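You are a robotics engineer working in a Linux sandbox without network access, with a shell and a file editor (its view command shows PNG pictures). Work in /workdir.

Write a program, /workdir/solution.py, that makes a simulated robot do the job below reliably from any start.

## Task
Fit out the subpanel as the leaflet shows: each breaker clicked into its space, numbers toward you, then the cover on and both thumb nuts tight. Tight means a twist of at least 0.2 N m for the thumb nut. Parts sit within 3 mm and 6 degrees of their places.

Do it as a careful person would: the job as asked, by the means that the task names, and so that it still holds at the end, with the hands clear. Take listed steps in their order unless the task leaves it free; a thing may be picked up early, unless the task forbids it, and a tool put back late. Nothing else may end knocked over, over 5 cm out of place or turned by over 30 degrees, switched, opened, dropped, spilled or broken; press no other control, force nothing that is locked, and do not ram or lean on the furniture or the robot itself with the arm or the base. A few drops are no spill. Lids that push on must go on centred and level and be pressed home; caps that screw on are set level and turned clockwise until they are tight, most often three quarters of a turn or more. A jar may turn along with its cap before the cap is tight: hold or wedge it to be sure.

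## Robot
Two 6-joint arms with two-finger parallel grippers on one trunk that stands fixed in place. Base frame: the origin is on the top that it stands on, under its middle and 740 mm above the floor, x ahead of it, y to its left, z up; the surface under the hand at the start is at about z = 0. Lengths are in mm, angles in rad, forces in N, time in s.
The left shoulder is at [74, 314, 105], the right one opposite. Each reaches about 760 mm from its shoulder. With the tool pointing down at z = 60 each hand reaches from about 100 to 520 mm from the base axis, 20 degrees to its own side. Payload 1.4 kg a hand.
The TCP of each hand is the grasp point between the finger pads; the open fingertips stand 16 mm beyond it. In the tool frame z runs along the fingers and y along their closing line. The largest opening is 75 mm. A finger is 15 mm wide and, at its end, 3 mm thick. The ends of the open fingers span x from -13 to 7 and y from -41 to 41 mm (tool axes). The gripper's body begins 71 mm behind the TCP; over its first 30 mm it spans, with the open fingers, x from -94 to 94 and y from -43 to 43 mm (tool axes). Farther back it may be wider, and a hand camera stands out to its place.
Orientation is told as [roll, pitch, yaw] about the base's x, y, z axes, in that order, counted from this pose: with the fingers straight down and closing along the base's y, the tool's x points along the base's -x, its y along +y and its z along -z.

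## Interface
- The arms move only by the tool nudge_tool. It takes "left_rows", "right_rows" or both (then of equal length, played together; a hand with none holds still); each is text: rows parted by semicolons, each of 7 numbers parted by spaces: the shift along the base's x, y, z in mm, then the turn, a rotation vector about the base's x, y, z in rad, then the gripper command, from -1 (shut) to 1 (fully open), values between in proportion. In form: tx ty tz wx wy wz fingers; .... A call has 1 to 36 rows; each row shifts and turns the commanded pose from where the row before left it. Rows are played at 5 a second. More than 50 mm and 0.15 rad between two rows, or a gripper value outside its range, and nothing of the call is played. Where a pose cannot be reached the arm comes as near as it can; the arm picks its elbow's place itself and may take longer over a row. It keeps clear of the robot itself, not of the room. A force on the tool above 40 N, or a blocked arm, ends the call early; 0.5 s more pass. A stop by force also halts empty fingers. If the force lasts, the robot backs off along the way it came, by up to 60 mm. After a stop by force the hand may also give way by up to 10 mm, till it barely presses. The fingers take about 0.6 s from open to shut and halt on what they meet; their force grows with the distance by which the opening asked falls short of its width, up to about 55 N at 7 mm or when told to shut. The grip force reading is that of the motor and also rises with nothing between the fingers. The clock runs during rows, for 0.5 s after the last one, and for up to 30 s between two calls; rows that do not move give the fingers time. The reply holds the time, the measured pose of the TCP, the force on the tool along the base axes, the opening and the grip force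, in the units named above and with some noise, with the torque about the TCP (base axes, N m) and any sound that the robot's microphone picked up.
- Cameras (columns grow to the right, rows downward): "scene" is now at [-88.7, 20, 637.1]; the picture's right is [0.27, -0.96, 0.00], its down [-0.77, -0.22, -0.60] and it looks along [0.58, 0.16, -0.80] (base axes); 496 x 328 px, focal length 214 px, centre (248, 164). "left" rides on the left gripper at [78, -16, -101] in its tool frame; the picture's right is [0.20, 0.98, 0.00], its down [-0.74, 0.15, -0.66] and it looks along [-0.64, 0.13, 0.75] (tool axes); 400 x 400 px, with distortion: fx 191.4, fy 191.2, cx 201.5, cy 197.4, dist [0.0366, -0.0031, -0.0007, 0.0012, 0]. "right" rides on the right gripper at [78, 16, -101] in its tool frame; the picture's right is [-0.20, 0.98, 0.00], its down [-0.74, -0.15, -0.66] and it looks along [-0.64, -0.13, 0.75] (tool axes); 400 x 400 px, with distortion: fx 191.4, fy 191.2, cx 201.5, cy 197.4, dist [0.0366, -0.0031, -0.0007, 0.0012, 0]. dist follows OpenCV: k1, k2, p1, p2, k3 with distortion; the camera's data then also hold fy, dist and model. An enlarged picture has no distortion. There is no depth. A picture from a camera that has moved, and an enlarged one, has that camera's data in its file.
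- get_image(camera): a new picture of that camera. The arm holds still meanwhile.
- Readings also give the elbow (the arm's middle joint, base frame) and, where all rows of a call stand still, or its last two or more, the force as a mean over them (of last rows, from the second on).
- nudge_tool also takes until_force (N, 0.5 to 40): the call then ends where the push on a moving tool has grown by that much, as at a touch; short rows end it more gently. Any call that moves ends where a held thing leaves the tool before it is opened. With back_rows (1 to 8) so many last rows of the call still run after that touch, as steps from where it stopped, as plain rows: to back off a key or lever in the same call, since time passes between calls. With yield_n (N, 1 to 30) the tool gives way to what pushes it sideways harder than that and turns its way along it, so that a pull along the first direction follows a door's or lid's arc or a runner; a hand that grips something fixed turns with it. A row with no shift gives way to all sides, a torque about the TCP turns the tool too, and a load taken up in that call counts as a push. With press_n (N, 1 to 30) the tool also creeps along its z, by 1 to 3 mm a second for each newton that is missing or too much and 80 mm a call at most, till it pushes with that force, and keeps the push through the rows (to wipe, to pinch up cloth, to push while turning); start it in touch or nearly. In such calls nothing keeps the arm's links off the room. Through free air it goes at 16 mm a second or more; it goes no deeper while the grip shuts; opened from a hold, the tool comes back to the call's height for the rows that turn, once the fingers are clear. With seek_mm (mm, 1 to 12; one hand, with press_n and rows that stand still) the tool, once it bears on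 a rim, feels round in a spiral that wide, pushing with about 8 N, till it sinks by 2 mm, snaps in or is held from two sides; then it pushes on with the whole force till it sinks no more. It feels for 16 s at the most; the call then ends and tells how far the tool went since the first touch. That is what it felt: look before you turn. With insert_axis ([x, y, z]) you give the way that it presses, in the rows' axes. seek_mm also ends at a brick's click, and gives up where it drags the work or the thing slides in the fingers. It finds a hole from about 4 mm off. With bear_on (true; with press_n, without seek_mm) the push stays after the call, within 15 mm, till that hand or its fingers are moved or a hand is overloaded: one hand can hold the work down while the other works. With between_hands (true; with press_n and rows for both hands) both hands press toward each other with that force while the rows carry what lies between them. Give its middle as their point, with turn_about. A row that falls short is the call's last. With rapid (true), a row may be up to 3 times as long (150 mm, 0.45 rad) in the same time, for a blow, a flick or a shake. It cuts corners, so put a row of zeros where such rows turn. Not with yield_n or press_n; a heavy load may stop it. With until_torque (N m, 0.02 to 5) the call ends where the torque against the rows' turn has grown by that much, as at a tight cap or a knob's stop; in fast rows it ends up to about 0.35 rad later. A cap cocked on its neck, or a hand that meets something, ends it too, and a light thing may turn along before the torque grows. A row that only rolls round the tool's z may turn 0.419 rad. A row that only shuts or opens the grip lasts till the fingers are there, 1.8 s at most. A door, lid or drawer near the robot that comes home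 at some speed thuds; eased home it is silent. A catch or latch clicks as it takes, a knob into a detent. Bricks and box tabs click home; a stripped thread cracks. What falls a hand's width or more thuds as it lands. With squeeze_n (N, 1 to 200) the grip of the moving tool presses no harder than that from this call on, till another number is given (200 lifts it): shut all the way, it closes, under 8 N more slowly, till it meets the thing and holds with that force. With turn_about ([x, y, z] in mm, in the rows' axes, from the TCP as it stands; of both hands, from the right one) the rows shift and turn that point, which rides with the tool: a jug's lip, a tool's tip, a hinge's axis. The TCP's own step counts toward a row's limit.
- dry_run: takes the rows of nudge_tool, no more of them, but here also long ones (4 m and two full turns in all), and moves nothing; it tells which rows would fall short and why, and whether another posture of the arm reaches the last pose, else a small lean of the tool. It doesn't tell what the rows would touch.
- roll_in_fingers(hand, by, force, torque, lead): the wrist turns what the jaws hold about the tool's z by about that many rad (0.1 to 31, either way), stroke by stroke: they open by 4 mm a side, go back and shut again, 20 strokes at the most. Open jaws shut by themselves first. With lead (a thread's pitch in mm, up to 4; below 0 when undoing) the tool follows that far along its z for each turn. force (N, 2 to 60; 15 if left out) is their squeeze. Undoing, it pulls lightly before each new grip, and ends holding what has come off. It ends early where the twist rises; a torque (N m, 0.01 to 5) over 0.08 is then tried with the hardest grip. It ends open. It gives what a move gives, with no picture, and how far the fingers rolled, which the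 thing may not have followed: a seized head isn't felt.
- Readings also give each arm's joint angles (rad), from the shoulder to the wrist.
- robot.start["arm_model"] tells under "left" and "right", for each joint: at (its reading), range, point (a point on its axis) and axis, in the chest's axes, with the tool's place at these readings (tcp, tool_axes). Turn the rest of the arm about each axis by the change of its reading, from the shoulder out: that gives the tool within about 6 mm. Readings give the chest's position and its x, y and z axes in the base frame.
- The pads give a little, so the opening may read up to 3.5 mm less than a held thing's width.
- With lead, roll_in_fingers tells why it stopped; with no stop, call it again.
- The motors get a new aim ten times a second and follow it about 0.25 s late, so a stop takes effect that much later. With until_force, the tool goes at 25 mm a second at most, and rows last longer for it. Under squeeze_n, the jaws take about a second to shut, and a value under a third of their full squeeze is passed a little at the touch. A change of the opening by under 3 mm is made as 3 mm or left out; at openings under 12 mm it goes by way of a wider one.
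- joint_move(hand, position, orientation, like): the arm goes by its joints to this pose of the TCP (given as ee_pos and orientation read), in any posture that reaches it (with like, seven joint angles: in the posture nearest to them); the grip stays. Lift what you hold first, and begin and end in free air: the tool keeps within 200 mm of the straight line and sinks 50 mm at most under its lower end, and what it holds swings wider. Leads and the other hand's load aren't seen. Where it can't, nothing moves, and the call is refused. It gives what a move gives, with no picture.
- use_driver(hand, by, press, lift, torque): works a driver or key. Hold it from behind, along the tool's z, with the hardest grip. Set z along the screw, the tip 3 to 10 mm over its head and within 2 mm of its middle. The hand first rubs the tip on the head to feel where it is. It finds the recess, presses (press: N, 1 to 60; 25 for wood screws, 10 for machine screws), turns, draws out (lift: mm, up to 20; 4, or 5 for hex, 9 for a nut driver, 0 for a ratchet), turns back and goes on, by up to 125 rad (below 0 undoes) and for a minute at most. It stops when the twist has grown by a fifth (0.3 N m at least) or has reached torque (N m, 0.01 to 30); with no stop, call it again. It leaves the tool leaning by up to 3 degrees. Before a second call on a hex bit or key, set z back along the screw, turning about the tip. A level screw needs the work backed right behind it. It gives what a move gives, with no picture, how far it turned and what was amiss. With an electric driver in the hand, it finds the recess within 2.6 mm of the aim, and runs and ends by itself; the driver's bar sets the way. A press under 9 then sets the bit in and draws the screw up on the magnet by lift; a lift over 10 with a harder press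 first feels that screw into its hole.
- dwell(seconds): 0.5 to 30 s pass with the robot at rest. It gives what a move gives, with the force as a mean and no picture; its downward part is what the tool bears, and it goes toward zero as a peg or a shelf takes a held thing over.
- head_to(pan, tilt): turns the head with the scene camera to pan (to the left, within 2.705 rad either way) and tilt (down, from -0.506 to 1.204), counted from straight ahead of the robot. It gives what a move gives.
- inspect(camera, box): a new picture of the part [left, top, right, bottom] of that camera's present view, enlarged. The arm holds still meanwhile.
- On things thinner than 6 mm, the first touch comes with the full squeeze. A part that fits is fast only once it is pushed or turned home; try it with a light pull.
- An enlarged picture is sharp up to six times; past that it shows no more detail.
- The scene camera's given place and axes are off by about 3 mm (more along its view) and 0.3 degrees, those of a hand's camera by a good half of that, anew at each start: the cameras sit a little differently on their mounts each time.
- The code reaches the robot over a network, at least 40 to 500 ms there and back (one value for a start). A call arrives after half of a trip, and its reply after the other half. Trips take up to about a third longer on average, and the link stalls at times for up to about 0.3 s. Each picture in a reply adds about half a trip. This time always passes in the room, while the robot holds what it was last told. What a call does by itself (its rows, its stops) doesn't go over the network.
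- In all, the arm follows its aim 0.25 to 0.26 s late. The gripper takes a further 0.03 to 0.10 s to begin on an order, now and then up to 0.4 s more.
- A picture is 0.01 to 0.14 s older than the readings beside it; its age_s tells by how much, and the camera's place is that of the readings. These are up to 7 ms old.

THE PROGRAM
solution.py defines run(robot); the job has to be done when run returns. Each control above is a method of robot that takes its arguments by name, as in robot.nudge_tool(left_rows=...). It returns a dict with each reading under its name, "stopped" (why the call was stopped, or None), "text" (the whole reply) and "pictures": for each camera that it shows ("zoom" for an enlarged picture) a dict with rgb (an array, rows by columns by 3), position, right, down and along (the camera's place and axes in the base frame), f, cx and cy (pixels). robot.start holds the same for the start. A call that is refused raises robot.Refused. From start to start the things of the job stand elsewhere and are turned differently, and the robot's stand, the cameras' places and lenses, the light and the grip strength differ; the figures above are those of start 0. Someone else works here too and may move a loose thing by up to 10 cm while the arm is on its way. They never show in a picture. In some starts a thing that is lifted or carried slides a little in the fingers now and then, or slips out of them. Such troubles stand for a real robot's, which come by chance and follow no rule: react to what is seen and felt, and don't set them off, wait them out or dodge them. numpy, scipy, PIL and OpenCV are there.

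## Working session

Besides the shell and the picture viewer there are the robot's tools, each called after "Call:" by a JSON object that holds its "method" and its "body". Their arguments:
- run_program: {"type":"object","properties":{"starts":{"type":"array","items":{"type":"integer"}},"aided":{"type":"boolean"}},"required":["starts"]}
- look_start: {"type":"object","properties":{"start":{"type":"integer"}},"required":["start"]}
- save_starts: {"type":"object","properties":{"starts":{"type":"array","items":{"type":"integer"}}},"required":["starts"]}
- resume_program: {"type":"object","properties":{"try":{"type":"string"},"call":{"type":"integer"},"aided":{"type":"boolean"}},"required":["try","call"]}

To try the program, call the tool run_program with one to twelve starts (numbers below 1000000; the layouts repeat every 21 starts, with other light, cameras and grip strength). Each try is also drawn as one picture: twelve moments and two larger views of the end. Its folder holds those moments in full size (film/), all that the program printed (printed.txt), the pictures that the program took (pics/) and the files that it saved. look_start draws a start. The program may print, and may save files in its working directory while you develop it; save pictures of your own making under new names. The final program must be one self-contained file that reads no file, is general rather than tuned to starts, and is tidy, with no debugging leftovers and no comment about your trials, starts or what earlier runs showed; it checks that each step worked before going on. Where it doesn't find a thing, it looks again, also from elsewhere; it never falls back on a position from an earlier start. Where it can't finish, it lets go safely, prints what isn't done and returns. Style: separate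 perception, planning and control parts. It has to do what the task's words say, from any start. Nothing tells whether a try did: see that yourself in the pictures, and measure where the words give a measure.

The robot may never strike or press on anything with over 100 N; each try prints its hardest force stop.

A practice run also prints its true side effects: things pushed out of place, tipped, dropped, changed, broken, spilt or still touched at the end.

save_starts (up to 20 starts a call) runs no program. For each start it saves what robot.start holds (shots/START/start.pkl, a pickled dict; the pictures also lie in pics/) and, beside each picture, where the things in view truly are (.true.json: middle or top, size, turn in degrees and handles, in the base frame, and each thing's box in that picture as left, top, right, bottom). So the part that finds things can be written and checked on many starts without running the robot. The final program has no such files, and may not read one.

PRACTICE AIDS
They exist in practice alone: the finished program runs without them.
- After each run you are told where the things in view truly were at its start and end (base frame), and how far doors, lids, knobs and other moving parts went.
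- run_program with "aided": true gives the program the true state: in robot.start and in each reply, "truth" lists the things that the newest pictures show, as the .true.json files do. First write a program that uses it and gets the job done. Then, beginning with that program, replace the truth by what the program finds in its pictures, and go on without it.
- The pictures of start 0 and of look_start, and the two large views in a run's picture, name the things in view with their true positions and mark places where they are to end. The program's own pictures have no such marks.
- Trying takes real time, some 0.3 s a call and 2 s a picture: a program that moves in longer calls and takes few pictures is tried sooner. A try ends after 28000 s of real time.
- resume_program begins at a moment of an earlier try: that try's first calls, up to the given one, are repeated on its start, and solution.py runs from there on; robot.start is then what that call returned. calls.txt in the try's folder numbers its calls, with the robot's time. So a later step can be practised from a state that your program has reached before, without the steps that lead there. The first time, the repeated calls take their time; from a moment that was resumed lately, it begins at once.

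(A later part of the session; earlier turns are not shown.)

```bash
cd /workdir; cat src/eyes.py src/models.py src/cam.py
```

```text
KINDS = ["panel", "leaflet", "cover", "green", "red", "red", "blue", "blue", "yellow", "white", "nut", "nut"]


class Thing:
    """Something on the table: its pose, how many mm that may be off, whether it sits in the panel,
    and the grips that have failed on it where it lies."""

    def __init__(self, kind, T, doubt):
        self.kind, self.T, self.doubt, self.fitted, self.failed = kind, T, doubt, False, []


class Eyes:
    """Keeps the list of the things on the table true to what the cameras see."""

    def __init__(self, robot, arms):
        self.robot, self.arms, self.things, self.area = robot, arms, [], WITHIN_REACH

    @property
    def arm(self):
        return self.arms[0]

    def all(self, kind):
        return [thing for thing in self.things if thing.kind == kind]

    def missing(self):
        return [kind for i, kind in enumerate(KINDS) if KINDS[:i].count(kind) >= len(self.all(kind))]

    def scene(self, without=()):
        return [(SOLIDS[thing.kind], thing.T) for thing in self.things if thing not in without]

    def prepared(self, view):
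        view.shades = shades(view.blurred(0.7))
        view.robot = [(MAST, np.eye(4))] + [part for arm in self.arms for part in arm.solids()]
        return view

    def survey(self):
        """Look over the table with the head's camera for the things that are missing. Gives the wide views."""
        wide, near = [], []
        for pan in (0.45, -0.45):
            self.robot.head_to(pan=pan, tilt=0.95)
            wide.append(self.prepared(View(self.robot.get_image(camera="scene")["pictures"]["scene"])))
            w, h = (int(v) for v in wide[-1].size)
            for x, y in ((0, 0), (0.46, 0), (0, 0.46), (0.46, 0.46)):
                part = [int(x * w), int(y * h), int((x + 0.54) * w), int((y + 0.54) * h)]
                near.append(self.prepared(View(self.robot.inspect(camera="scene", box=part)["pictures"]["zoom"])))
        self.collect(wide, near, 9.0)
        return wide

    def collect(self, wide, near, doubt):
        for kind in self.missing():
            if kind == "leaflet":
                T = find_leaflet(wide, self.all("panel")[0].T, self.scene()) if self.all("panel") else None
            else:
                T = find(wide if kind in LARGE else near, kind, self.scene(), self.area)
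            if T is not None:
                self.things.append(Thing(kind, T, doubt))
                print("found", kind, T[:2, 3].round(), round(np.degrees(yaw_of(T))), "" if upright(T) else T[2, :3])  #D

    def hand_view(self, points=None, margin=0.0):
        """A picture from the working hand, enlarged round these points if any are given."""
        arm = self.arm
        if points is None:
            return self.prepared(arm.view())
        local = apply(inv(arm.pose() @ arm.camera), points)
        uv, size = arm.lens.pixels(local), arm.lens.size
        low, high = np.clip(uv.min(0), 0, size), np.clip(uv.max(0), 0, size)
        side = np.clip((high - low).max() + 2 * margin * arm.lens.f[0] / max(local[:, 2].min(), 60), 80, size.min())
        corner = np.clip((low + high - side) / 2, 0, size - side)
        return self.prepared(arm.view(np.r_[corner, corner + side]) if side < 0.85 * size.min() else arm.view())

    def view_of(self, thing):
        corners = np.concatenate([solid.vertices for solid in SOLIDS[thing.kind]])
        return self.hand_view(apply(thing.T, corners), 8 + 2 * thing.doubt)

    def fit(self, view, thing, cov, held=None):
        """A resting thing's pose in a view of the hand, in which all the table may seem a little shifted."""
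        riders = [other for other in self.things if other.fitted and thing.kind == "panel"]
        solids = SOLIDS[thing.kind] + [s.moved(inv(thing.T) @ rider.T) for rider in riders for s in SOLIDS[rider.kind]]
        rest = self.scene([thing, held] + riders) + [(TABLE, np.eye(4))]
        in_hand = [] if held is None else [(SOLIDS[held.kind], held.T)]
        cov = cov + carried(self.arm.doubt(), inv(self.arm.pose()) @ thing.T)
        return locate([view], solids, thing.T, cov,
                      lambda T: [(parts, T @ inv(thing.T) @ S) for parts, S in rest] + view.robot + in_hand)

    def confirm(self, view, thing):
        """The fit of a loose thing near where it was last seen, and whether it is to be believed."""
        fit = self.fit(view, thing, resting(thing.doubt, 0.6 * thing.doubt, rest_of(thing.kind, thing.T)))
        others = self.scene([thing]) + view.robot
        return fit, fit.count > 12 and fit.support > 0.45 and likeness(view, thing.kind, fit.T, others) > 0.25

    def look_at(self, thing):
        """Look at a loose thing and what lies round it. Gives its pose as the hand sees it, or None if it has gone."""
        view = self.view_of(thing)
        fit, there = self.confirm(view, thing)
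        print("look", thing.kind, round(fit.support, 2), fit.count, there, dg(twist_between(thing.T, fit.T)))  #D
        if there and thing.kind != "nut":
            T = fit.T @ flat_pose(0, 0, np.pi)
            others = self.scene([thing]) + view.robot + [(TABLE, fit.T)]
            turned = settle([view], SOLIDS[thing.kind], T, T, spread(1, 1), lambda _: others, 4.0)
            fit = turned if turned.support > fit.support + 0.04 else fit
            print("   turned", round(turned.support, 2))  #D
        if there:
            thing.T, thing.doubt = rested(thing.kind, fit.T), 3.0
        else:
            self.things.remove(thing)
        self.look_round(thing)
        return fit.T if there else None

    def look_round(self, known=None):
        """Bring the loose things in the hand's view up to date, and seek the missing ones in it."""
        view = self.hand_view()
        for thing in list(self.things):
            near = np.linalg.norm(thing.T[:3, 3] - self.arm.pose()[:3, 3]) < 260
            if near and thing is not known and thing.kind in GRIPS and not thing.fitted:
                fit, there = self.confirm(view, thing)
                if there and fit.count > 25:
                    thing.T, thing.doubt = rested(thing.kind, fit.T), min(thing.doubt, 5.0)
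                elif fit.count > 50 and fit.support < 0.3:
                    print("gone", thing.kind, round(fit.support, 2), fit.count)  #D
                    self.things.remove(thing)
        self.collect([view], [view], 6.0)

    def sight_panel(self, view, held=None):
        """The panel's pose as the hand sees it, or None. It is the mark from which the arm learns its own errors."""
        panel, arm = self.all("panel")[0], self.arm
        fit = self.fit(view, panel, resting(0.3, 0.1), held)
        print("panel", round(fit.support, 2), fit.count, dg(twist_between(panel.T, fit.T)))  #D
        if fit.support < 0.4 or fit.count < 60:
            return None
        seen = inv(arm.pose()) @ fit.T
        arm.learn(panel.T @ inv(seen), carried(fit.cov, inv(seen)))
        view.T = arm.pose() @ arm.camera
        return arm.pose() @ seen

    def track_panel(self):
        """Look with the head whether the panel has been moved, and if so take note of it."""
        panel = self.all("panel")[0]
        self.robot.head_to(pan=float(np.arctan2(panel.T[1, 3], panel.T[0, 3] + 90)), tilt=0.95)
        view = self.prepared(View(self.robot.get_image(camera="scene")["pictures"]["scene"]))
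        fit = max((self.fit(view, panel, resting(shift, shift / 4)) for shift in (2, 25, 50)), key=lambda fit: fit.support)
        print("track panel", round(fit.support, 2), fit.count, dg(twist_between(panel.T, fit.T)))  #D
        if fit.support > 0.5 and np.abs(twist_between(panel.T, fit.T) * [1, 1, 0, 0, 0, 150]).max() > 8:
            move = level(fit.T) @ inv(panel.T)
            for thing in self.things:
                thing.T = move @ thing.T if thing is panel or thing.fitted else thing.T

    def sight_stud(self, view, foot, held):
        """Where a stud stands that was expected at the pose foot (on the table beneath it)."""
        others = self.scene(self.all("panel") + [held]) + view.robot + [(SOLIDS[held.kind], held.T)]
        fit = locate([view], stud_solids(), foot, spread([1, 1, 0.1], 0.01), lambda _: others)
        print("stud", round(fit.support, 2), fit.count, dg(twist_between(foot, fit.T)))  #D
        return fit.T if fit.support > 0.5 and fit.count > 15 else foot

    def look_at_nut(self, nut, T):
        """The pose of a nut on its stud, expected at T, or None if it isn't there."""
        nut.T, nut.doubt = T, 3.0
        view = self.view_of(nut)
        fit = self.fit(view, nut, spread([1.5, 1.5, 2], 0.1))
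        print("nut", round(fit.support, 2), fit.count, dg(twist_between(T, fit.T)))  #D
        return fit.T if fit.support > 0.45 and fit.count > 20 else None

    def in_hand(self, view, thing, held, cov):
        """The pose of a held thing in the tool's frame, or None if it isn't seen there."""
        tool = self.arm.pose()
        others = self.scene([thing]) + [(gripper_solids(self.arm.gap), tool), (TABLE, np.eye(4))]
        fit = locate([view], SOLIDS[thing.kind], tool @ held, cov, lambda _: others)
        print("in hand", round(fit.support, 2), fit.count, dg(twist_between(tool @ held, fit.T)))  #D
        return inv(tool) @ fit.T if fit.support > 0.35 and fit.count > 20 else None
WOOD, STEEL, BLACK, BRASS = (140, 100, 72), (155, 155, 158), (48, 46, 48), (185, 140, 45)
PAINT = {"red": (190, 45, 40), "green": (45, 125, 60), "blue": (45, 80, 165),
         "yellow": (205, 165, 40), "white": (205, 200, 195)}
PITCH, SEAT_Z, RIM_Z, STUD_Z = 25.4, 26.0, 74.0, 90.0
SHOULDER_Z, BOSS_Z, FULL_GAP = 46.2, 62.4, 75.0
TIGHT_Z, THREAD_Z = 77.0, 83.0
STUDS = [(-108.0, -70.0), (85.0, 70.0)]


def panel_solids():
    solids = [box((-155, 155), (-107, 107), (0, 18), (172, 142, 95)),
              box((-134, 134), (-94, 94), (18, 21), (100, 100, 104), False),
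              box((-108, 108), (-39, 39), (21, 26), (58, 56, 58), False),
              box((-104.1, 104.1), (9, 27.2), (25.9, 26.4), (195, 105, 58)),
              box((-101.3, 101.3), (-66.9, -48.6), (21, 22.1), (170, 166, 162)),
              box((-115, 49.5), (66.1, 76.1), (21, 33.5), (175, 172, 172))]
    for s in (-1, 1):
        solids += [box((s * 134.7, s * 132.1), (-89, 89), (18, RIM_Z), STEEL),
                   box((-129, 129), (s * 94.8, s * 92.2), (18, RIM_Z), STEEL),
                   box((-108, 108), (s * 39, s * 41.9), (21, 36.8), BLACK, s < 0)]
        solids += [box((s * 128.5, s * 135), (t * 88.5, t * 95), (18, RIM_Z), None) for t in (-1, 1)]
    for x in (np.arange(8) - 3.5) * PITCH:
        solids.append(box((x - 0.6, x + 0.6), (12.1, 24.1), (26.4, 43), (150, 62, 32)))
    for x in (np.arange(7) - 3) * PITCH:
        solids.append(box((x - 0.5, x + 0.5), (-66.8, -48.7), (22, 22.12), (115, 112, 110)))
    for x, y in STUDS:
        solids += [cylinder(x, y, 8.1, (21, 74.4), STEEL), cylinder(x, y, 2.8, (74.4, STUD_Z), (235, 232, 230), 8)]
    return solids


def breaker_solids(colour):
    extra = PITCH / 2 if colour == "green" else 0.0
    w = 12 + extra
    return [box((-w, w), (-38, 38), (0, SHOULDER_Z), BLACK),
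            box((-w, w), (-22, 22), (SHOULDER_Z, BOSS_Z), PAINT[colour]),
            box((3.8 - w, w - 3.8), (-2.8, 18.3), (61, BOSS_Z + 0.1), BLACK),
            box((5 - w, w - 5), (-0.4, 7.9), (BOSS_Z, 71), BLACK)] + [
        cylinder(x, -30.2, 3.6, (SHOULDER_Z, 47), (170, 168, 168), 8) for x in sorted({extra, -extra})]


def cover_solids():
    solids = [box((-45, 85), (-82, -58), (2, 3.1), (205, 198, 188)), box((-45, 85), (-58, -42), (2, 3.1), (215, 130, 35))]
    for s in (-1, 1):
        solids += [box((-135, 135), (s * 23.6, s * 95), (0, 3), STEEL), box((s * 103.2, s * 135), (-23.7, 23.7), (0, 3), STEEL),
                   box((s * 103.2, s * 106.1), (-26.5, 26.5), (3, 20.8), STEEL),
                   box((-103.2, 103.2), (s * 23.6, s * 26.5), (3, 20.8), STEEL)]
    return solids + [cylinder(x, y, 4.1, (2, 3.05), (70, 55, 45), 12) for x, y in STUDS]


def nut_solids():
    return [cylinder(0, 0, 12.5, (4.8, 16), BRASS, 24, True), cylinder(0, 0, 4.4, (15, 16.05), (60, 35, 15), 16, True)]


def stud_solids():
    return [cylinder(0, 0, 3, (RIM_Z, STUD_Z - 1), STEEL, 16, True), cylinder(0, 0, 2.05, (RIM_Z, STUD_Z), (235,) * 3, 12, True)]


def leaflet_solids():
    return [Solid([(x, y + d, z) for x in (-211, 211) for y, z in ((-95, 0), (54, 265)) for d in (0, 2)], (170, 160, 145))]


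def gripper_solids(gap):
    """What the gripper hides from its own camera, in the tool frame."""
    finger = [(-13, 0, 17), (4, 0, 17), (-13, 4, 17), (4, 4, 17), (-15, 0, 0), (9, 0, 0), (-15, 8, 0), (9, 8, 0),
              (-60, 0, -71), (25, 0, -71), (-60, 45, -71), (25, 45, -71)]
    return [Solid([(x, s * (gap / 2 + y), z) for x, y, z in finger], None) for s in (-1, 1)] + [
        box((-90, 10), (-94, 94), (-130, -68), None)]


TABLE = [box((-1500, 1500), (-1500, 1500), (-50, 0), WOOD, False)]
SOLIDS = {"panel": panel_solids(), "cover": cover_solids(), "nut": nut_solids(), "leaflet": leaflet_solids(),
          **{colour: breaker_solids(colour) for colour in PAINT}}


def rest_poses(kind):
    """The ways in which a thing can lie on the table, upright first; a breaker also on its sides and ends."""
    poses = [np.eye(4)]
    for turn in ([0, 1, 0], [0, -1, 0], [1, 0, 0], [-1, 0, 0]) if kind in PAINT else ():
        R = rot(np.pi / 2 * np.array(turn))
        poses.append(pose(R, -R @ [0, 0, 56] * [1, 1, 0] - UP * (SOLIDS[kind][0].vertices @ R[2]).min()))
    return poses


RESTS = {kind: rest_poses(kind) for kind in SOLIDS}


def rest_of(kind, T):
    return max(RESTS[kind], key=lambda rest: rest[2, :3] @ T[2, :3])


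def rested(kind, T):
    """The nearest pose in which the thing rests on the table."""
    rest = rest_of(kind, T)
    return level(T @ inv(rest)) @ rest


def upright(T):
    return T[2, 2] > 0.9


def capsule(a, b, radius):
    corners = np.array([(x, y, z) for x in (-1, 0, 1) for y in (-1, 0, 1) for z in (-1, 0, 1) if x or y or z])
    return Solid(np.concatenate([end + radius * unit(corners) for end in (a, b)]), None)


MAST = [cylinder(2, 0, 56, (0, 25), None), box((-38, 38), (-38, 38), (0, 110), None),
        capsule(np.array([0.0, 0, 90]), np.array([-140.0, 0, 500]), 22)]
FOOT = [box((-42, 42), (-103, 103), (0, 22), None), cylinder(0, 0, 50, (0, 150), None, 8)]
import cv2


class View:
    """A picture with the camera that took it."""

    def __init__(self, picture):
        self.rgb = picture["rgb"]
        axes = np.array([picture["right"], picture["down"], picture["along"]], float).T
        self.T = pose(Rotation.from_matrix(axes).as_matrix(), picture["position"])
        self.f = np.array([picture["f"], picture.get("fy", picture["f"])], float)
        self.centre = np.array([picture["cx"], picture["cy"]], float) - 0.5
        self.dist = np.array(picture.get("dist", np.zeros(5)), float)
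        self.size = np.array(self.rgb.shape[1::-1])
        self.blurs = {}
        light = cv2.GaussianBlur(self.rgb.max(2).astype(np.float32), (0, 0), 10)
        self.gain = np.clip(110 / (light[..., None] + 5), 1, 4)

    def blurred(self, sigma):
        if sigma not in self.blurs:
            self.blurs[sigma] = cv2.GaussianBlur(self.rgb.astype(np.float32), (0, 0), sigma)
        return self.blurs[sigma]

    def lit(self, sigma):
        """The blurred picture with its shadows brightened."""
        return self.blurred(sigma) * self.gain

    def pixels(self, local):
        """Pixels of points given in the camera's own frame."""
        n = local[..., :2] / np.maximum(local[..., 2:], 1e-3)
        if self.dist.any():
            k1, k2, p1, p2, _ = self.dist
            x, y = n[..., 0], n[..., 1]
            r2 = np.minimum(x * x + y * y, 4.0)
            gain = 1 + k1 * r2 + k2 * r2 * r2
            n = np.stack([x * gain + 2 * p1 * x * y + p2 * (r2 + 2 * x * x),
                          y * gain + 2 * p2 * x * y + p1 * (r2 + 2 * y * y)], -1)
        return n * self.f + self.centre

    def project(self, points):
        return self.pixels(apply(inv(self.T), points))

    def rays(self, pixels):
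        n = (np.asarray(pixels, float).reshape(-1, 2) - self.centre) / self.f
        if self.dist.any():
            n = cv2.undistortPoints(n[:, None], np.eye(3), self.dist)[:, 0]
        return np.c_[n, np.ones(len(n))] @ self.T[:3, :3].T

    def ground(self, pixels, z):
        """Where the pixels' rays meet the level plane at height z."""
        rays = self.rays(pixels)
        return self.T[:3, 3] + rays * ((z - self.T[2, 3]) / rays[:, 2:])
```

```bash
cd /workdir; cat src/find.py src/fit.py
```

```text
from itertools import islice
PALETTE = {"wood": (0.433, 0.328, 0.018, 75), "floor": (0.415, 0.345, 0.015, 110), "black": (0.35, 0.328, 0.035, 24),
           "steel": (0.338, 0.332, 0.018, 130), "paper": (0.355, 0.337, 0.016, 160), "red": (0.61, 0.21, 0.07, 65),
           "green": (0.25, 0.46, 0.055, 60), "blue": (0.21, 0.295, 0.06, 70), "yellow": (0.475, 0.372, 0.035, 110),
           "brass": (0.42, 0.362, 0.02, 175), "copper": (0.52, 0.28, 0.04, 75)}
CLUES = {"panel": (("steel", "black", "copper"), 45, 50),
         "cover": (("steel", "paper"), 3, 45), "nut": (("yellow", "brass"), 13, 7), "white": (("steel", "paper"), 56, 10),
         **{colour: ((colour,), 56, 10) for colour in ("red", "green", "blue")}, "yellow": (("yellow", "brass"), 56, 10)}
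LARGE = ("panel", "cover")
CELL = 4.0
GRID = np.stack(np.meshgrid(np.arange(-200, 1050, CELL), np.arange(-950, 950, CELL), indexing="ij"), -1)
WITHIN_REACH = np.hypot(np.maximum(GRID[..., 0] - 60, -4 * (GRID[..., 0] - 60)), np.abs(GRID[..., 1]) - 300) < 880


def shades(rgb):
    """For each pixel, the chance that it is of each colour of the palette (red and green share, spread, brightness)."""
    rgb = np.asarray(rgb, np.float32) + 8
    total = rgb.sum(-1)
    red, green, light = rgb[..., 0] / total, rgb[..., 1] / total, np.log(total / 3)
    chances = {name: np.exp(-0.5 * (((red - r) ** 2 + 3 * (green - g) ** 2) / width ** 2
                                    + ((light - np.log(level + 8)) / 0.45) ** 2)) / width + 1e-12
               for name, (r, g, width, level) in PALETTE.items()}
    whole = sum(chances.values())
    return {name: (chance / whole).astype(np.float32) for name, chance in chances.items()}


def silhouettes(view, scene):
    """A mask of the pixels that the solids of a scene cover."""
    mask = np.zeros(view.rgb.shape[:2], np.uint8)
    for solids, T in scene:
        for solid in solids:
            local = apply(inv(view.T) @ T, solid.vertices)
            if local[:, 2].max() > 5:
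                corners = view.pixels(np.maximum(local, [-np.inf, -np.inf, 5])).clip(-5000, 5000)
                cv2.fillConvexPoly(mask, cv2.convexHull(corners.round().astype(np.int32)), 1)
    return cv2.dilate(mask, np.ones((3, 3), np.uint8)).astype(np.float32)


def from_above(view, image, z):
    """A picture's values on the level plane at height z, as a map over the grid."""
    local = apply(inv(view.T), np.dstack([GRID, np.full(GRID.shape[:2], z)]))
    uv = np.where(local[..., 2:] > 0.35 * np.linalg.norm(local, axis=2, keepdims=True), view.pixels(local), -99)
    return cv2.remap(image, *uv.astype(np.float32).transpose(2, 0, 1), cv2.INTER_LINEAR)


def candidates(views, kind, rest, scene, area):
    """Places (x, y) where the colours suggest a thing of this kind, the likeliest first, each with its best view."""
    names, z, size = CLUES[kind]
    z = z if upright(rest) else 1.5 * rest[2, 3]
    maps = []
    for view in views:
        free = 1 - silhouettes(view, scene + view.robot) * (1.0 if kind in LARGE else 0.6)
        clue = cv2.GaussianBlur(from_above(view, sum(view.shades[n] for n in names) * free, z), (0, 0), size / CELL)
        if kind not in LARGE:
            beside = ("wood", "floor") if kind == "nut" else ("black",)
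            near = cv2.GaussianBlur(from_above(view, sum(view.shades[n] for n in beside), z - 12), (0, 0), 22 / CELL)
            clue *= np.minimum(near / (0.6 if kind == "nut" else 0.2), 1)
        maps.append(clue)
    evidence = np.max(maps, 0) * area
    peaks = np.argwhere((evidence == cv2.dilate(evidence, np.ones((9, 9), np.uint8))) & (evidence > 0.05))
    for i, j in sorted(peaks, key=lambda p: -evidence[tuple(p)]):
        point = np.r_[GRID[i, j], z]
        seeing = [v for v, m in zip(views, maps) if m[i, j] > 0.6 * evidence[i, j]]
        view = min(seeing, key=lambda v: np.abs(v.project(point) / v.size - 0.5).max())
        offset = point - view.T[:3, 3]
        if cast(view.T[:3, 3], unit(offset)[None], scene + view.robot)[0][0] > np.linalg.norm(offset) + 10:
            yield point[:2], view


def likeness(view, kind, T, others):
    """How well the colours within a thing's outline agree with its own, from 0 to 1."""
    corners = view.project(apply(T, np.concatenate([solid.vertices for solid in SOLIDS[kind]])))
    low, high = np.maximum(corners.min(0), 0), np.minimum(corners.max(0), view.size - 1)
    uv = np.stack(np.meshgrid(*np.linspace(low, high, 40).T), -1).reshape(-1, 2)
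    rays = unit(view.rays(uv))
    depth, colour = cast(view.T[:3, 3], rays, [(SOLIDS[kind], T)])
    shown = (depth < cast(view.T[:3, 3], rays, others)[0]) & np.isfinite(colour[:, 0]) & (low < high).all()
    if shown.sum() < 20:
        return 0.0
    seen, due = shades(sample(view.blurred(0.7), uv[None, shown])[0]), shades(colour[shown] * 0.8)
    groups = [("black",), ("steel", "paper"), ("red", "copper"), ("green",), ("blue",), ("yellow", "brass")]
    agreed = []
    for group in groups:
        there = sum(due[name] for name in group) > 0.5
        if there.mean() > 0.12:
            allowed = group + ("black",) * (kind in LARGE)
            agreed.append(sum(seen[name] for name in allowed)[there].mean())
    return float(min(agreed, default=0.0))


def resting(shift, turn, rest=np.eye(4)):
    """The covariance of a thing that rests on the table, known to so many mm and degrees."""
    return carried(spread([shift, shift, 0.8], [0.3, 0.3, turn]), rest)


def examine(view, kind, rest, xy, others, tries=3):
    """The best fit, at any turn, of a thing that rests near a place."""
    random, size = np.random.default_rng(0), CLUES[kind][2]
    turns = [0.0] if kind == "nut" else np.radians(np.arange(0, 360, 30))
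    finds = []
    for turn in turns:
        T = flat_pose(*xy, turn) @ rest
        outline = Outline(view, SOLIDS[kind], T, others, border=-10)
        if len(outline) > 7:
            steps = random.uniform(-1, 1, (3000 if kind in LARGE else 400, 3)) * [1.8 * size, 1.8 * size, 0.3]
            poses = np.tile(np.eye(4), (len(steps), 1, 1))
            poses[:, :3, :3], poses[:, :2, 3] = rot((turn + steps[:, 2:]) * UP), xy + steps[:, :2]
            score = outline.scores(poses @ rest, T, 2.5 if kind in LARGE else 1.5, most=90)
            finds.append((score.max(), poses[score.argmax()] @ rest))

    def fitted(T, reach):
        return settle([view], SOLIDS[kind], T, T, resting(size, 15, rest_of(kind, T)), lambda _: others, reach)

    fits = [fitted(T, 5.0) for _, T in sorted(finds, key=lambda find: -find[0])[:tries]]
    if fits and kind != "nut":
        fits.append(fitted(max(fits, key=lambda fit: fit.support).T @ flat_pose(0, 0, np.pi), 4.0))
    return max(fits, key=lambda fit: fit.support, default=None)


def overlaps(T, scene):
    """Whether the place T on the table is taken by something in the scene."""
    point = T[:3, 3] * [1, 1, 0] + 1.5 * UP
    return any((solid.planes @ np.r_[apply(inv(S), point), 1] < 0).all() for solids, S in scene for solid in solids)


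def find(views, kind, scene, area):
    """The pose of a thing of this kind, within an area of the grid, that the scene doesn't hold yet, or None."""
    best, merit = None, 0.0
    for rest in RESTS[kind][:2] + RESTS[kind][3:4]:
        for xy, view in islice(candidates(views, kind, rest, scene, area), 8 if upright(rest) else 3):
            others = scene + view.robot + [(TABLE, np.eye(4))]
            fit = examine(view, kind, rest, xy, others)
            if fit is not None and fit.count > (60 if kind in LARGE else 9) and not overlaps(fit.T, scene):
                alike = likeness(view, kind, fit.T, others)
                LOG.append((kind, xy, fit.T[:3, 3], fit.T[2, :3], round(fit.support, 2), fit.count, round(alike, 2)))  #D
                worth = fit.support + alike / 2 - 0.08 * (not upright(rest))
                if fit.support > 0.5 and alike > 0.3 and worth > merit:
                    best, merit = fit.T, worth
            if merit > 0.95:
                return rested(kind, best)
    return None if best is None else rested(kind, best)


def find_leaflet(views, panel, scene):
    """The pose, behind the panel, in which the leaflet's sheet best covers what looks like paper, or None."""
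    u, v = np.meshgrid(np.linspace(-1.25, 1.25, 11), np.linspace(-0.25, 1.25, 10))
    points = np.stack([211 * u, 149 * v - 95, 265 * v], -1).reshape(-1, 3)
    inside = ((np.abs(u) < 0.9) & (np.abs(v - 0.5) < 0.45)).ravel()
    outside = ((np.abs(u) > 1.1) | (np.abs(v - 0.5) > 0.55)).ravel()
    maps = [cv2.GaussianBlur((2 * (view.shades["paper"] + view.shades["steel"]) + view.shades["black"] - 0.8)
                             * (1 - silhouettes(view, scene + view.robot)), (0, 0), 1.5) for view in views]

    def scores(places):
        at = apply(panel, points @ rot(places[:, 2:] * UP).transpose(0, 2, 1) + places[:, None] * [1, 1, 0])
        seen = sum(cv2.remap(image, *view.project(at).astype(np.float32).transpose(2, 0, 1), cv2.INTER_LINEAR)
                   for view, image in zip(views, maps))
        return seen[:, inside].mean(1) - 0.4 * seen[:, outside].mean(1)

    random, fits = np.random.default_rng(0), []
    others = scene + views[0].robot + [(TABLE, np.eye(4))]
    for turn in (-0.5, 0.0, 0.5):
        low, high = np.array([-400, 180, turn - 0.3]), np.array([400, 550, turn + 0.3])
        places = random.uniform(low, high, (5000, 3))
        for step in (30, 15, 7):
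            places = np.repeat(places[np.argsort(-scores(places))[:40]], 40, 0)
            places = np.clip(places + random.normal(size=places.shape) * [step, step, step / 200], low, high)
        T = panel @ flat_pose(*places[scores(places).argmax()])
        facing = sorted(views, key=lambda view: -unit(T[:3, 3] - view.T[:3, 3]) @ view.T[:3, 2])
        if scores(places).max() > 0.15 * len(views):
            fits.append(locate(facing, SOLIDS["leaflet"], T, resting(12, 3), lambda _: others, 2))
            print("leaflet", T[:2, 3], round(np.degrees(yaw_of(T))), round(scores(places).max(), 2), round(fits[-1].support, 2), fits[-1].count)  #D
    return level(max(fits, key=lambda fit: fit.support).T) if fits else None


def table_outline(views, anchors):
    """The convex area of the table: what has its colour and adjoins the points that are known to lie on it."""
    cells = ((np.array(anchors) - GRID[0, 0]) / CELL).astype(np.int32)[:, ::-1]
    known = cv2.fillConvexPoly(np.zeros(GRID.shape[:2], np.uint8), cv2.convexHull(cells), 1) > 0
    alike = np.zeros(known.shape, np.uint8)
    for view in views:
        rgb = from_above(view, view.blurred(1.3), 0) + 1
        hue = (rgb[..., 1] - rgb[..., 2]) / np.maximum(rgb[..., 0] - rgb[..., 2], 1)
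        wooden = from_above(view, view.shades["wood"] + view.shades["floor"], 0) > 0.8
        if (wooden & known).sum() > 500:
            alike |= wooden & (hue < np.median(hue[wooden & known]) + 0.05)
    alike = cv2.morphologyEx(alike, cv2.MORPH_OPEN, np.ones((13, 13), np.uint8))
    labels = cv2.connectedComponents(alike)[1]
    near = cv2.distanceTransform((~known).astype(np.uint8), cv2.DIST_L2, 3) * CELL < 220
    return ConvexHull(GRID[known | near & np.isin(labels, labels[known & (labels > 0)])]).equations
from copy import copy
from scipy.spatial import ConvexHull


class Solid:
    """A convex piece of one colour. Colour None: it only hides things. Traced False: its edges aren't used.
    Shiny: it may look lighter or darker than what is beside it."""

    def __init__(self, vertices, colour, traced=True, shiny=False):
        self.vertices, self.shiny = np.array(vertices, float), shiny
        self.colour = None if colour is None else np.array(colour, float)
        hull = ConvexHull(self.vertices)
        _, first, face = np.unique(hull.equations.round(4) + 0.0, axis=0, return_index=True, return_inverse=True)
        self.planes = hull.equations[first]
        self.edges = sorted({tuple(sorted(np.delete(corners, k)))
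                             for i, corners in enumerate(hull.simplices) for k in range(3)
                             if traced and colour is not None and face[i] != face[hull.neighbors[i, k]]})
        self.middle = self.vertices.mean(0)
        self.radius = np.linalg.norm(self.vertices - self.middle, axis=1).max()

    def moved(self, T):
        solid = copy(self)
        solid.vertices, solid.middle, solid.planes = apply(T, self.vertices), apply(T, self.middle), self.planes @ inv(T)
        return solid

    def hit(self, origin, rays):
        """Distance along each unit ray to the surface (inf: missed) and the face that it meets."""
        slope = rays @ self.planes[:, :3].T
        height = self.planes[:, :3] @ origin + self.planes[:, 3]
        t = -height / np.where(np.abs(slope) < 1e-9, 1e-9, slope)
        entering = np.where(slope <= -1e-9, t, -np.inf)
        near, far = entering.max(1), np.where(slope > -1e-9, t, np.inf).min(1)
        return np.where((near < far) & (near > 0), near, np.inf), entering.argmax(1)


def box(x, y, z, colour, traced=True):
    return Solid([(a, b, c) for a in x for b in y for c in z], colour, traced)


def cylinder(x, y, radius, z, colour, sides=16, shiny=False):
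    angles = np.arange(sides) * 2 * np.pi / sides
    radius *= 2 / (1 + np.cos(np.pi / sides))
    return Solid([(x + radius * np.cos(a), y + radius * np.sin(a), c) for a in angles for c in z], colour, shiny=shiny)


def cast(origin, rays, scene):
    """Distance and shaded colour (nan: unknown) that each unit ray meets in a list of (solids, pose)."""
    depth, colour = np.full(len(rays), np.inf), np.full((len(rays), 3), np.nan)
    for solids, T in scene:
        start, local = apply(inv(T), origin), rays @ T[:3, :3]
        for solid in solids:
            offset = solid.middle - start
            near = np.flatnonzero(offset @ offset - (local @ offset) ** 2 < solid.radius ** 2)
            if not len(near):
                continue
            t, face = solid.hit(start, local[near])
            nearer = t < depth[near]
            near = near[nearer]
            depth[near] = t[nearer]
            if solid.colour is None:
                colour[near] = np.nan
            else:
                upward = solid.planes[face[nearer], :3] @ T[2, :3]
                colour[near] = (0.68 + 0.32 * np.maximum(upward, 0))[:, None] * solid.colour
    return depth, colour


def unit(v):
    return v / np.maximum(np.linalg.norm(v, axis=-1, keepdims=True), 1e-9)


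class Outline:
    """The edges of a thing that a view should show, with the step in colour across each of them."""

    def __init__(self, view, solids, T, others, spacing=5.0, border=3):
        self.view, origin = view, view.T[:3, 3]
        ends = np.array([s.vertices[list(e)] for s in solids for e in s.edges])
        depth = np.maximum(np.linalg.norm(apply(T, ends.mean(1)) - origin, axis=1), 60)
        length = np.linalg.norm(ends[:, 1] - ends[:, 0], axis=1) * view.f[0] / depth
        count = np.round(length / spacing).astype(int).clip(1, 120) * (length > 0.8)
        edge = np.repeat(np.arange(len(ends)), count)
        share = np.concatenate([(np.arange(n) + 0.5) / n for n in count if n] or [[]])
        points = ends[edge, 0] + share[:, None] * (ends[edge, 1] - ends[edge, 0])
        self.points, self.tangents = points, unit(ends[edge, 1] - ends[edge, 0])
        self.edge, self.shiny = edge, np.array([s.shiny for s in solids for _ in s.edges])[edge]
        uv, normal, depth = self.project(T)
        keep = (depth > 20) & (uv > border).all(1) & (uv < view.size - 1 - border).all(1)
        self.contrast = np.zeros((len(points), 3))
        self.select(keep)
        if not keep.any():
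            return
        uv, normal = uv[keep], normal[keep]
        towards = apply(T, self.points) - origin
        sides = [unit(view.rays(uv + k * normal)) for k in (-0.9, 0.9, -4, 4)]
        depth, colour = cast(origin, np.concatenate([unit(towards)] + sides), [(solids, T)] + others)
        depth, colour = depth.reshape(5, -1), colour.reshape(5, -1, 3)
        self.contrast = colour[2] - colour[1]
        self.select((depth[0] > np.linalg.norm(towards, axis=1) - 0.5) & np.isfinite(colour[1:]).all((0, 2))
                    & (np.linalg.norm(np.nan_to_num(self.contrast), axis=1) > 30))

    def select(self, keep):
        for name in ("points", "tangents", "contrast", "edge", "shiny"):
            setattr(self, name, getattr(self, name)[keep])

    def __len__(self):
        return len(self.points)

    def project(self, T):
        """Pixels, normals in the picture and depths of the edge points."""
        local = inv(self.view.T) @ T
        points = apply(local, self.points)
        uv = self.view.pixels(points)
        along = unit(self.view.pixels(points + 0.5 * self.tangents @ local[:3, :3].T) - uv)
        return uv, along[:, ::-1] * [-1, 1], points[:, 2]

    def scores(self, poses, T, blur, most=160):
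        """How well the picture, blurred by so many pixels, agrees with each of many poses near T."""
        pick = np.linspace(0, len(self) - 1, min(most, len(self))).astype(int)
        normal = self.project(T)[1][pick]
        local = inv(self.view.T) @ poses
        uv = self.view.pixels(self.points[pick] @ local[:, :3, :3].transpose(0, 2, 1) + local[:, None, :3, 3])
        image = self.view.lit(blur)
        step = sample(image, uv + blur * normal) - sample(image, uv - blur * normal)
        size = np.linalg.norm(self.contrast[pick], axis=1)
        agreed, alien = compare(step, self.contrast[pick], self.shiny[pick])
        return (np.tanh((agreed - 0.7 * alien) / (0.25 * size + 8)) * np.sqrt(size)).sum(1) / np.sqrt(size).sum()

    def match(self, T, reach):
        """For each edge point: the normal, the pixel of the best step within reach, and that step's weight."""
        uv, normal, _ = self.project(T)
        stride = max(0.5, reach / 10)
        offsets = np.arange(-np.ceil(reach / stride) - 1, np.ceil(reach / stride) + 1.1) * stride
        image, half = self.view.lit(0.7 if reach < 9 else 1.3), max(1.0, stride)
        line = uv[:, None] + offsets[:, None] * normal[:, None]
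        step = sample(image, line + half * normal[:, None]) - sample(image, line - half * normal[:, None])
        agreed, alien = compare(step, self.contrast[:, None], self.shiny[:, None])
        strength = np.tanh((agreed - 0.5 * alien) / (0.2 * np.linalg.norm(self.contrast, axis=1)[:, None] + 5))
        peak = (agreed[:, 1:-1] >= agreed[:, :-2]) & (agreed[:, 1:-1] > agreed[:, 2:])
        merit = np.where(peak, strength[:, 1:-1], -1) * np.exp(-0.5 * (offsets[1:-1] / reach) ** 2)
        rows, best = np.arange(len(uv)), merit.argmax(1) + 1
        before, at, after = (agreed[rows, best + k] for k in (-1, 0, 1))
        shift = offsets[best] + stride * np.clip(0.5 * (after - before) / np.maximum(2 * at - before - after, 1e-6), -1, 1)
        weight = np.where(peak[rows, best - 1], np.clip(strength[rows, best] * 1.6 - 0.25, 0, 1), 0)
        weight *= (uv > 1).all(1) & (uv < self.view.size - 2).all(1)
        return normal, uv + shift[:, None] * normal, weight

    def support(self, T, tolerance=1.2):
        """The share of the edge points that the picture confirms."""
        if not len(self):
            return 0.0
        normal, found, weight = self.match(T, 2 * tolerance)
        miss = ((found - self.project(T)[0]) * normal).sum(1)
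        size = np.sqrt(np.linalg.norm(self.contrast, axis=1))
        return float((weight * np.exp(-0.5 * (miss / tolerance) ** 2) * size).sum() / size.sum())


def compare(step, contrast, shiny):
    """The parts of steps in colour that do and don't agree with the expected ones."""
    direction = np.where(shiny[..., None], unit(step), unit(contrast))
    agreed = (step * direction).sum(-1)
    return agreed, np.linalg.norm(step - agreed[..., None] * direction, axis=-1)


def sample(image, uv):
    uv = uv.astype(np.float32)
    return cv2.remap(image, uv[..., 0], uv[..., 1], cv2.INTER_LINEAR, borderMode=cv2.BORDER_REPLICATE)


def nudged(T, twist):
    """The pose shifted (mm) and turned (rad) in its own frame."""
    return T @ pose(rot(twist[3:]), twist[:3])


def twist_between(A, B):
    D = inv(A) @ B
    return np.r_[D[:3, 3], rotvec(D[:3, :3])]


def skew(v):
    return np.cross(np.eye(3), v)


def carried(cov, T):
    """The covariance of a frame's twist, told in another frame that lies at T in it."""
    R = T[:3, :3].T
    A = np.block([[R, -R @ skew(T[:3, 3])], [np.zeros((3, 3)), R]])
    return A @ cov @ A.T


def spread(shift, turn):
    """A twist's covariance from its deviations in mm and degrees."""
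    return np.diag(np.r_[np.ones(3) * shift, np.radians(np.ones(3) * turn)] ** 2)


def refine(outlines, T, prior, cov, reaches):
    """Pull the pose onto the edges in the pictures, held by a prior. Gives the pose and its covariance."""
    stiffness, steps = np.linalg.inv(cov), np.diag([0.1] * 3 + [0.001] * 3)
    H = stiffness
    for reach in reaches:
        rows = []
        for outline in outlines:
            normal, found, weight = outline.match(T, reach)
            uv = outline.project(T)[0]
            J = np.stack([((outline.view.project(apply(nudged(T, d), outline.points)) - uv) * normal).sum(1) / d.sum()
                          for d in steps], 1)
            alike = np.bincount(outline.edge)[outline.edge]
            rows.append(np.c_[J, ((found - uv) * normal).sum(1), weight / np.sqrt(1 + alike / 2)])
        rows = np.concatenate(rows)
        J, miss, weight = rows[:, :6], rows[:, 6], rows[:, 7]
        twist, away = np.zeros(6), twist_between(prior, T)
        for width in (0.8, 0.5, 0.3, 0.25):
            scale = max(0.55, width * reach)
            w = weight / (1 + ((miss - J @ twist) / scale) ** 2) ** 2 / max(0.7, reach / 4) ** 2
            H = stiffness + J.T @ (J * w[:, None])
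            twist = np.linalg.solve(H, J.T @ (w * miss) - stiffness @ away)
        T = nudged(T, twist)
    return T, np.linalg.inv(H)


class Fit:
    """A thing's pose as found in pictures: its covariance, and how many of its edges were confirmed."""

    def __init__(self, T, cov, support, count):
        self.T, self.cov, self.support, self.count = T, cov, support, count


def settle(views, solids, T, prior, cov, others, reach=6.0):
    """The fit that is reached from the pose T. others(T) lists what else is there."""
    for reaches in ((reach, reach * 0.7, reach * 0.5), (3.0, 2.0, 2.0)):
        outlines = [o for o in (Outline(view, solids, T, others(T)) for view in views) if len(o) > 5]
        if not outlines:
            return Fit(prior, cov, 0.0, 0)
        T, found_cov = refine(outlines, T, prior, cov, reaches)
    count = sum(len(o) for o in outlines)
    return Fit(T, found_cov, sum(o.support(T) * len(o) for o in outlines) / count, count)


def locate(views, solids, prior, cov, others, tries=4):
    """Search the first view for the thing round a prior pose, and fit the best finds to all views."""
    outline = Outline(views[0], solids, prior, others(prior), border=-15)
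    if len(outline) < 8:
        return Fit(prior, cov, 0.0, 0)
    random = np.random.default_rng(0)
    twists = random.standard_normal((2500, 6)) @ np.linalg.cholesky(cov).T * 1.2
    twists[0] = 0
    marks = outline.points[np.linspace(0, len(outline) - 1, 12).astype(int)]

    def posed(twists):
        poses = np.tile(np.eye(4), (len(twists), 1, 1))
        poses[:, :3, :3], poses[:, :3, 3] = rot(twists[:, 3:]), twists[:, :3]
        poses = prior @ poses
        return poses, views[0].project(marks @ poses[:, :3, :3].transpose(0, 2, 1) + poses[:, None, :3, 3])

    poses, uv = posed(twists)
    doubt = np.median(np.linalg.norm(uv - uv[0], axis=2))
    blur = 1.5 if doubt < 6 else 2.5 if doubt < 14 else 4.0
    score = outline.scores(poses, prior, blur)
    parents = twists[np.argsort(-score)[:40]]
    twists = np.concatenate([parents, np.repeat(parents, 40, 0) + 0.25 * twists[:1600]])
    poses, uv = posed(twists)
    stiffness = np.linalg.inv(cov)
    score = outline.scores(poses, prior, max(1.5, blur * 0.7)) - 0.002 * ((twists @ stiffness) * twists).sum(1)
    fits = []
    while len(fits) < tries and score.max() > -1:
        best = score.argmax()
        score[np.linalg.norm(uv - uv[best], axis=2).mean(1) < 2 * blur] = -9
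        fits.append(settle(views, solids, poses[best], prior, cov, others, 2 * blur + 1))

    def merit(fit):
        away = twist_between(prior, fit.T)
        return fit.support - 0.003 * away @ stiffness @ away
    return max(fits, key=merit)
```

```bash
cd /workdir; sed -n '/first thumb/,$p' runs/023_start17/printed.txt | head -90; echo ------; cat runs/027_start17/printed.txt | head -120; ls runs/027_start17/pics | head -40
```

```text
=== the first thumb nut  t=497
move nut B0.2 None
look nut 0.87 180 True [-3.4  2.6  0.6 -0.5  0.   1. ]
move nut B0.2 None
look nut 0.9 202 True [-0.1 -0.7  2.5 -0.4 -0.1  0.8]
move nut B0.2 None
grasp nut [-0.3 -0.2 -2.3] [ 9.6 -3.3  0.9]
lifted 23.9 [ 8.3 -2.7  2.2] lag [  7.  -45.3  57.6 -31.6   9.3  10. ]
in hand 0.89 171 [-1.4  0.9 -0.2 -0.7  0.6  1.3]
  off [ 1.2 -1.4  2.1]
panel 0.75 467 [-0.8  0.7 -1.1  0.   0.3  0.3]
in hand 0.94 45 [-0.1  0.1  0.2 -0.4  0.1  0. ]
panel 0.75 427 [-1.8  0.5 -0.8 -0.1  0.5  0.3]
in hand 0.93 45 [ 0.  -0.1  0.  -0.3  0.   0. ]
  aligned [ 0.7 -0.9 -1.1 -0.2  0.3  0. ]
in hand 0.89 173 [ 0.1  0.1 -0.2  0.6 -0.1  0.1]
stud 0.8 57 [-0.1  0.3  0.  -0.   0.   0. ]
  down [-1.9  0.5  6.5 -0.2 -0.8  0.1] [ 2.2 -0.8  7.1]
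  started [ 0.  -0.9 -2.8] 32
nut 0.73 244 [-0.5 -0.8  0.1  0.   0.3  0. ]
  stroke 0 0.2 True 24.1 [ 1.2 -0.2 12.4]
nut 0.74 228 [-1.1 -0.1  0.2  0.2  0.3 -0. ]
Trouble with the first thumb nut: the nut has jammed above its seat.
=== the first thumb nut  t=570
nut 0.74 264 [-1.4 -0.2  0.1  0.1  0.3 -0.1]
  stroke 0 0.2 True 23.9 [-0.9  2.2 12.5]
nut 0.73 257 [-0.5 -0.7  0.1  0.1  0.4 -0. ]
Trouble with the first thumb nut: the nut has jammed above its seat.
=== the first thumb nut  t=604
nut 0.74 252 [-0.5 -0.7  0.3  0.2  0.3 -0.1]
  stroke 0 0.2 True 23.9 [-0.9  1.9 11.9]
nut 0.73 259 [-0.5 -0.6  0.5  0.1  0.3 -0.1]
Trouble with the first thumb nut: the nut has jammed above its seat.
=== the first thumb nut  t=636
nut 0.74 263 [-0.1 -0.6  0.3  0.1  0.3 -0.1]
  stroke 0 0.2 True 23.9 [-1.3  2.2 12.4]
nut 0.77 250 [-0.8 -0.5  0.1  0.1  0.3 -0. ]
Trouble with the first thumb nut: the nut has jammed above its seat.
=== the first thumb nut  t=669
nut 0.74 256 [-0.2 -0.7  0.2  0.1  0.3 -0.1]
  stroke 0 0.2 True 24.1 [-1.2  2.4 13.1]
nut 0.75 244 [-0.4 -0.6  0.3  0.1  0.4 -0. ]
Trouble with the first thumb nut: the nut has jammed above its seat.
=== the first thumb nut  t=705
nut 0.75 248 [-0.5 -0.5  0.2  0.1  0.2 -0. ]
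  stroke 0 0.2 True 24.1 [ 1.  -0.1 14. ]
nut 0.74 256 [-1.  -0.5  0.3  0.1  0.3 -0. ]
Trouble with the first thumb nut: the nut has jammed above its seat.
Not done: the first thumb nut, and the steps after it.
------
=== the first thumb nut  t=545
nut 0.72 260 [-1.  -0.3  0.2  0.1  0.3 -0. ]
  stroke 0 0.2 True 24.1 [ 0.1  0.9 12.6]
nut 0.7 249 [-0.1 -0.7  0.2  0.1  0.3 -0. ]
  jammed
  undone 23.9 [ 0.2 -0.5 11.5]
  stroke 1 3.4 False 23.9 [-0.3 -1.6 11.6]
  stroke 2 6.9 False 24.4 [-0.3 -1.7 11. ]
nut 0.73 262 [-1.1 -0.6  1.2  0.1  0.5 -0. ]
  stroke 3 10.3 False 24.8 [-0.4 -1.1 12.4]
  stroke 4 13.7 False 24.7 [ 0.8 -1.3 11.6]
  stroke 5 17.2 False 24.1 [-0.3 -1.  11.5]
nut 0.72 273 [-1.  -0.4  3.2  0.2  0.4 -0. ]
  stroke 6 20.6 False 24.3 [-0.8 -1.4 11.5]
  stroke 7 24.0 False 24.7 [-0.4 -1.3 12.4]
  stroke 8 27.5 False 24.7 [-0.2 -1.1 13.1]
nut 0.7 279 [-1.1 -0.5  4.8  0.2  0.3 -0.1]
  stroke 9 30.9 False 24.1 [-1.1 -0.5 13.2]
  stroke 10 34.3 False 24.3 [-1.  -1.2 13.4]
  stroke 11 37.8 False 24.6 [-0.2 -0.9 13.6]
nut 0.78 279 [-0.8 -0.5  6.3  0.2  0.4 -0. ]
  stroke 12 41.2 False 24.8 [-0.3 -1.2 13.1]
  stroke 13 44.6 False 24.2 [-0.1 -1.  13. ]
  stroke 14 48.1 False 24.1 [ 0.2 -1.5 13.3]
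nut 0.78 280 [-0.9 -0.7  6.3  0.2  0.4 -0. ]
  stroke 15 51.5 False 24.4 [-0.7 -1.6 12.9]
  stroke 16 55.0 False 24.8 [-0.3 -1.6 13.6]
  stroke 17 58.4 False 24.7 [-0.2 -1.1 14.4]
Trouble with the first thumb nut: the nut doesn't come tight.
=== the first thumb nut  t=1002
nut 0.75 256 [-1.5 -0.1  6.1  0.2  0.4  0.1]
  stroke 0 3.4 False 24.3 [-1.2 -0.6 13.6]
  stroke 1 6.9 False 24.1 [-1.  -0.5 14.6]
  stroke 2 10.3 False 24.4 [-0.8 -0.7 14. ]
nut 0.76 274 [-1.3 -0.6  6.1 -0.   0.3 -0. ]
  stroke 3 13.8 False 24.8 [ 0.5 -0.9 15.2]
  stroke 4 17.2 False 24.6 [-1.  -0.9 14.1]
  stroke 5 20.6 False 24.1 [-0.7 -0.6 14.8]
nut 0.8 280 [-1.  -0.4  6.3  0.1  0.3 -0. ]
  stroke 6 24.1 False 24.1 [-1.5 -0.8 13.9]
  stroke 7 24.4 True 24.1 [ 0.6  1.  13.9]
nut 0.72 263 [-1.1 -0.4  6.4  0.1  0.5  0. ]
  jammed
  undone 24.1 [ 0.4 -0.6 12.2]
  undone 24.1 [ 0.1 -0.7 11.6]
  undone 24.6 [ 0.3 -0.6 11.2]
  undone 25.0 [-0.8 -0.  12.1]
  undone 24.6 [ 0.1 -0.3 11.3]
  undone 24.1 [-0.4  0.2 11.2]
  undone 24.1 [-0.1 -0.8 11.8]
  stroke 8 3.4 False 24.1 [-3.1 -0.1 12.3]
nut 0.75 223 [-0.9 -0.3 -2.7  0.2  0.5  0.1]
  stroke 9 6.9 False 24.1 [-1.2 -1.  10.5]
  stroke 10 10.3 False 24.2 [ 0.  -1.1 11.1]
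  stroke 11 13.7 False 24.6 [-0.4 -0.7 11.7]
nut 0.74 267 [-0.9 -0.4  0.8  0.2  0.4  0.1]
  stroke 12 17.1 False 25.0 [-0.4 -1.  14.3]
   REPLY {'right hand out of reach, approached as far as the arm can': "row 1 (row 1: the arm can't take that pose from this posture; short by 0.0 mm and 0.052 rad)"}
  stroke 13 20.6 False 24.4 [-1.2 -0.8 14.4]
  stroke 14 24.0 False 24.1 [-2.7 -2.2 13.5]
nut 0.72 258 [-0.7 -0.6  4.1  0.1  0.4  0. ]
  stroke 15 24.2 True 24.1 [-0.1  1.  12.9]
nut 0.77 250 [-0.4 -0.6  3.9  0.   0.4  0.1]
  jammed
  undone 23.9 [-0.8  0.4 12. ]
  undone 24.3 [ 0.8 -0.8 11.7]
  undone 24.8 [ 0.3 -0.  11.6]
  undone 24.8 [-0.  -0.  10.7]
  undone 24.2 [ 0.4 -0.4 10.8]
  undone 24.1 [ 0.1 -0.1 11.3]
  undone 24.2 [ 0.1 -0.6 11.9]
  stroke 16 3.4 False 23.9 [-2.3 -0.1 11.3]
  stroke 17 6.9 False 23.9 [ 1.1 -1.1 10.8]
Trouble with the first thumb nut: the nut doesn't come tight.
=== the first thumb nut  t=1796
nut 0.79 263 [-1.  -0.4  1.   0.2  0.3 -0.1]
  stroke 0 3.4 False 24.1 [-0.2 -0.5  9.7]
  stroke 1 6.9 False 24.4 [-0.5 -0.5 10.3]
  stroke 2 10.3 False 24.8 [ 0.  -1.  12.3]
nut 0.73 257 [-1.  -0.3  4.7  0.2  0.4  0. ]
  stroke 3 13.7 False 24.7 [ 0.9 -0.7 11.6]
  stroke 4 17.1 False 23.9 [-0.1 -0.4 11.2]
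  stroke 5 20.6 False 24.1 [ 1.2 -0.6 13.3]
nut 0.76 261 [-1.4 -0.2  6.3  0.1  0.4 -0.1]
  stroke 6 24.0 False 24.7 [ 0.7 -0.5 11.3]
  stroke 7 27.4 False 25.0 [-0.7 -0.3 10.4]
  stroke 8 30.8 False 24.4 [ 0.6 -0.6 10.2]
nut 0.74 261 [-1.4 -0.6  6.4  0.   0.4  0. ]
  stroke 9 34.3 False 24.1 [-0.8 -0.2  8.9]
  stroke 10 37.7 False 24.2 [-1.4  0.2 11.2]
  stroke 11 41.1 False 24.8 [-1.6 -0.1  8. ]
nut 0.76 261 [-1.1 -0.3  6.1  0.1  0.4  0.1]
  stroke 12 44.5 False 24.8 [ 0.1 -0.6  9. ]
  stroke 13 47.9 False 24.1 [-0.2 -0.3  7.6]
  stroke 14 51.4 False 24.6 [-0.5  0.3  7.5]
nut 0.76 261 [-1.9  0.5  6.2  0.2  0.5 -0. ]
  stroke 15 54.8 False 25.0 [ 0.2 -0.1  7.5]
  stroke 16 58.2 False 24.1 [ 0.6 -0.2  7.4]
  stroke 17 61.7 False 24.2 [-0.7 -0.2  6. ]
Trouble with the first thumb nut: the nut doesn't come tight.
=== the first thumb nut  t=2281
nut 0.72 281 [-1.  -0.9  6.   0.   0.3  0. ]
  stroke 0 3.4 False 23.9 [-2.  -0.5  5.5]
  stroke 1 6.8 False 24.7 [-0.4 -0.8  7.6]
  stroke 2 10.3 False 25.0 [-0.1 -0.7  7.3]
nut 0.77 261 [-1.8 -0.   5.9  0.2  0.4  0.1]
  stroke 3 13.7 False 24.1 [-0.2 -0.1  7.3]
  stroke 4 17.2 False 24.7 [-0.9 -0.2  6.1]
  stroke 5 20.6 False 24.8 [-0.2 -0.1  6. ]
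nut 0.71 261 [-2.3  0.5  6.2  0.3  0.6 -0. ]
  stroke 6 24.0 False 24.1 [ 1.  -0.6  5.9]
  stroke 7 27.4 False 24.6 [-0.4 -0.4  5.6]
  stroke 8 30.9 False 24.8 [ 1.8 -1.   5.9]
nut 0.72 261 [-2.3  0.7  6.2  0.2  0.5  0. ]
  stroke 9 34.3 False 23.9 [ 1.4 -0.8  5.9]
  stroke 10 37.7 False 24.4 [ 1.4 -1.   5.4]
  stroke 11 41.2 False 24.1 [-1.7 -0.   5.1]
nut 0.76 265 [-2.2 -1.4  5.7 -0.2  0.3 -0. ]
  stroke 12 44.6 False 24.8 [-4.1  0.4  7.3]
  stroke 13 48.0 False 24.4 [ 0.5 -0.2 11.3]
1016_zoom.json
1016_zoom.png
1048_zoom.json
1048_zoom.png
1080_zoom.json
1080_zoom.png
1114_zoom.json
1114_zoom.png
1146_zoom.json
1146_zoom.png
1178_zoom.json
1178_zoom.png
1209_zoom.json
1209_zoom.png
1241_zoom.json
1241_zoom.png
1272_zoom.json
1272_zoom.png
1312_zoom.json
1312_zoom.png
1338_zoom.json
1338_zoom.png
1361_zoom.json
1361_zoom.png
1384_zoom.json
1384_zoom.png
1408_zoom.json
1408_zoom.png
1431_zoom.json
1431_zoom.png
1459_zoom.json
1459_zoom.png
1484_zoom.json
1484_zoom.png
1510_zoom.json
1510_zoom.png
1536_zoom.json
1536_zoom.png
1558_zoom.json
1558_zoom.png
```

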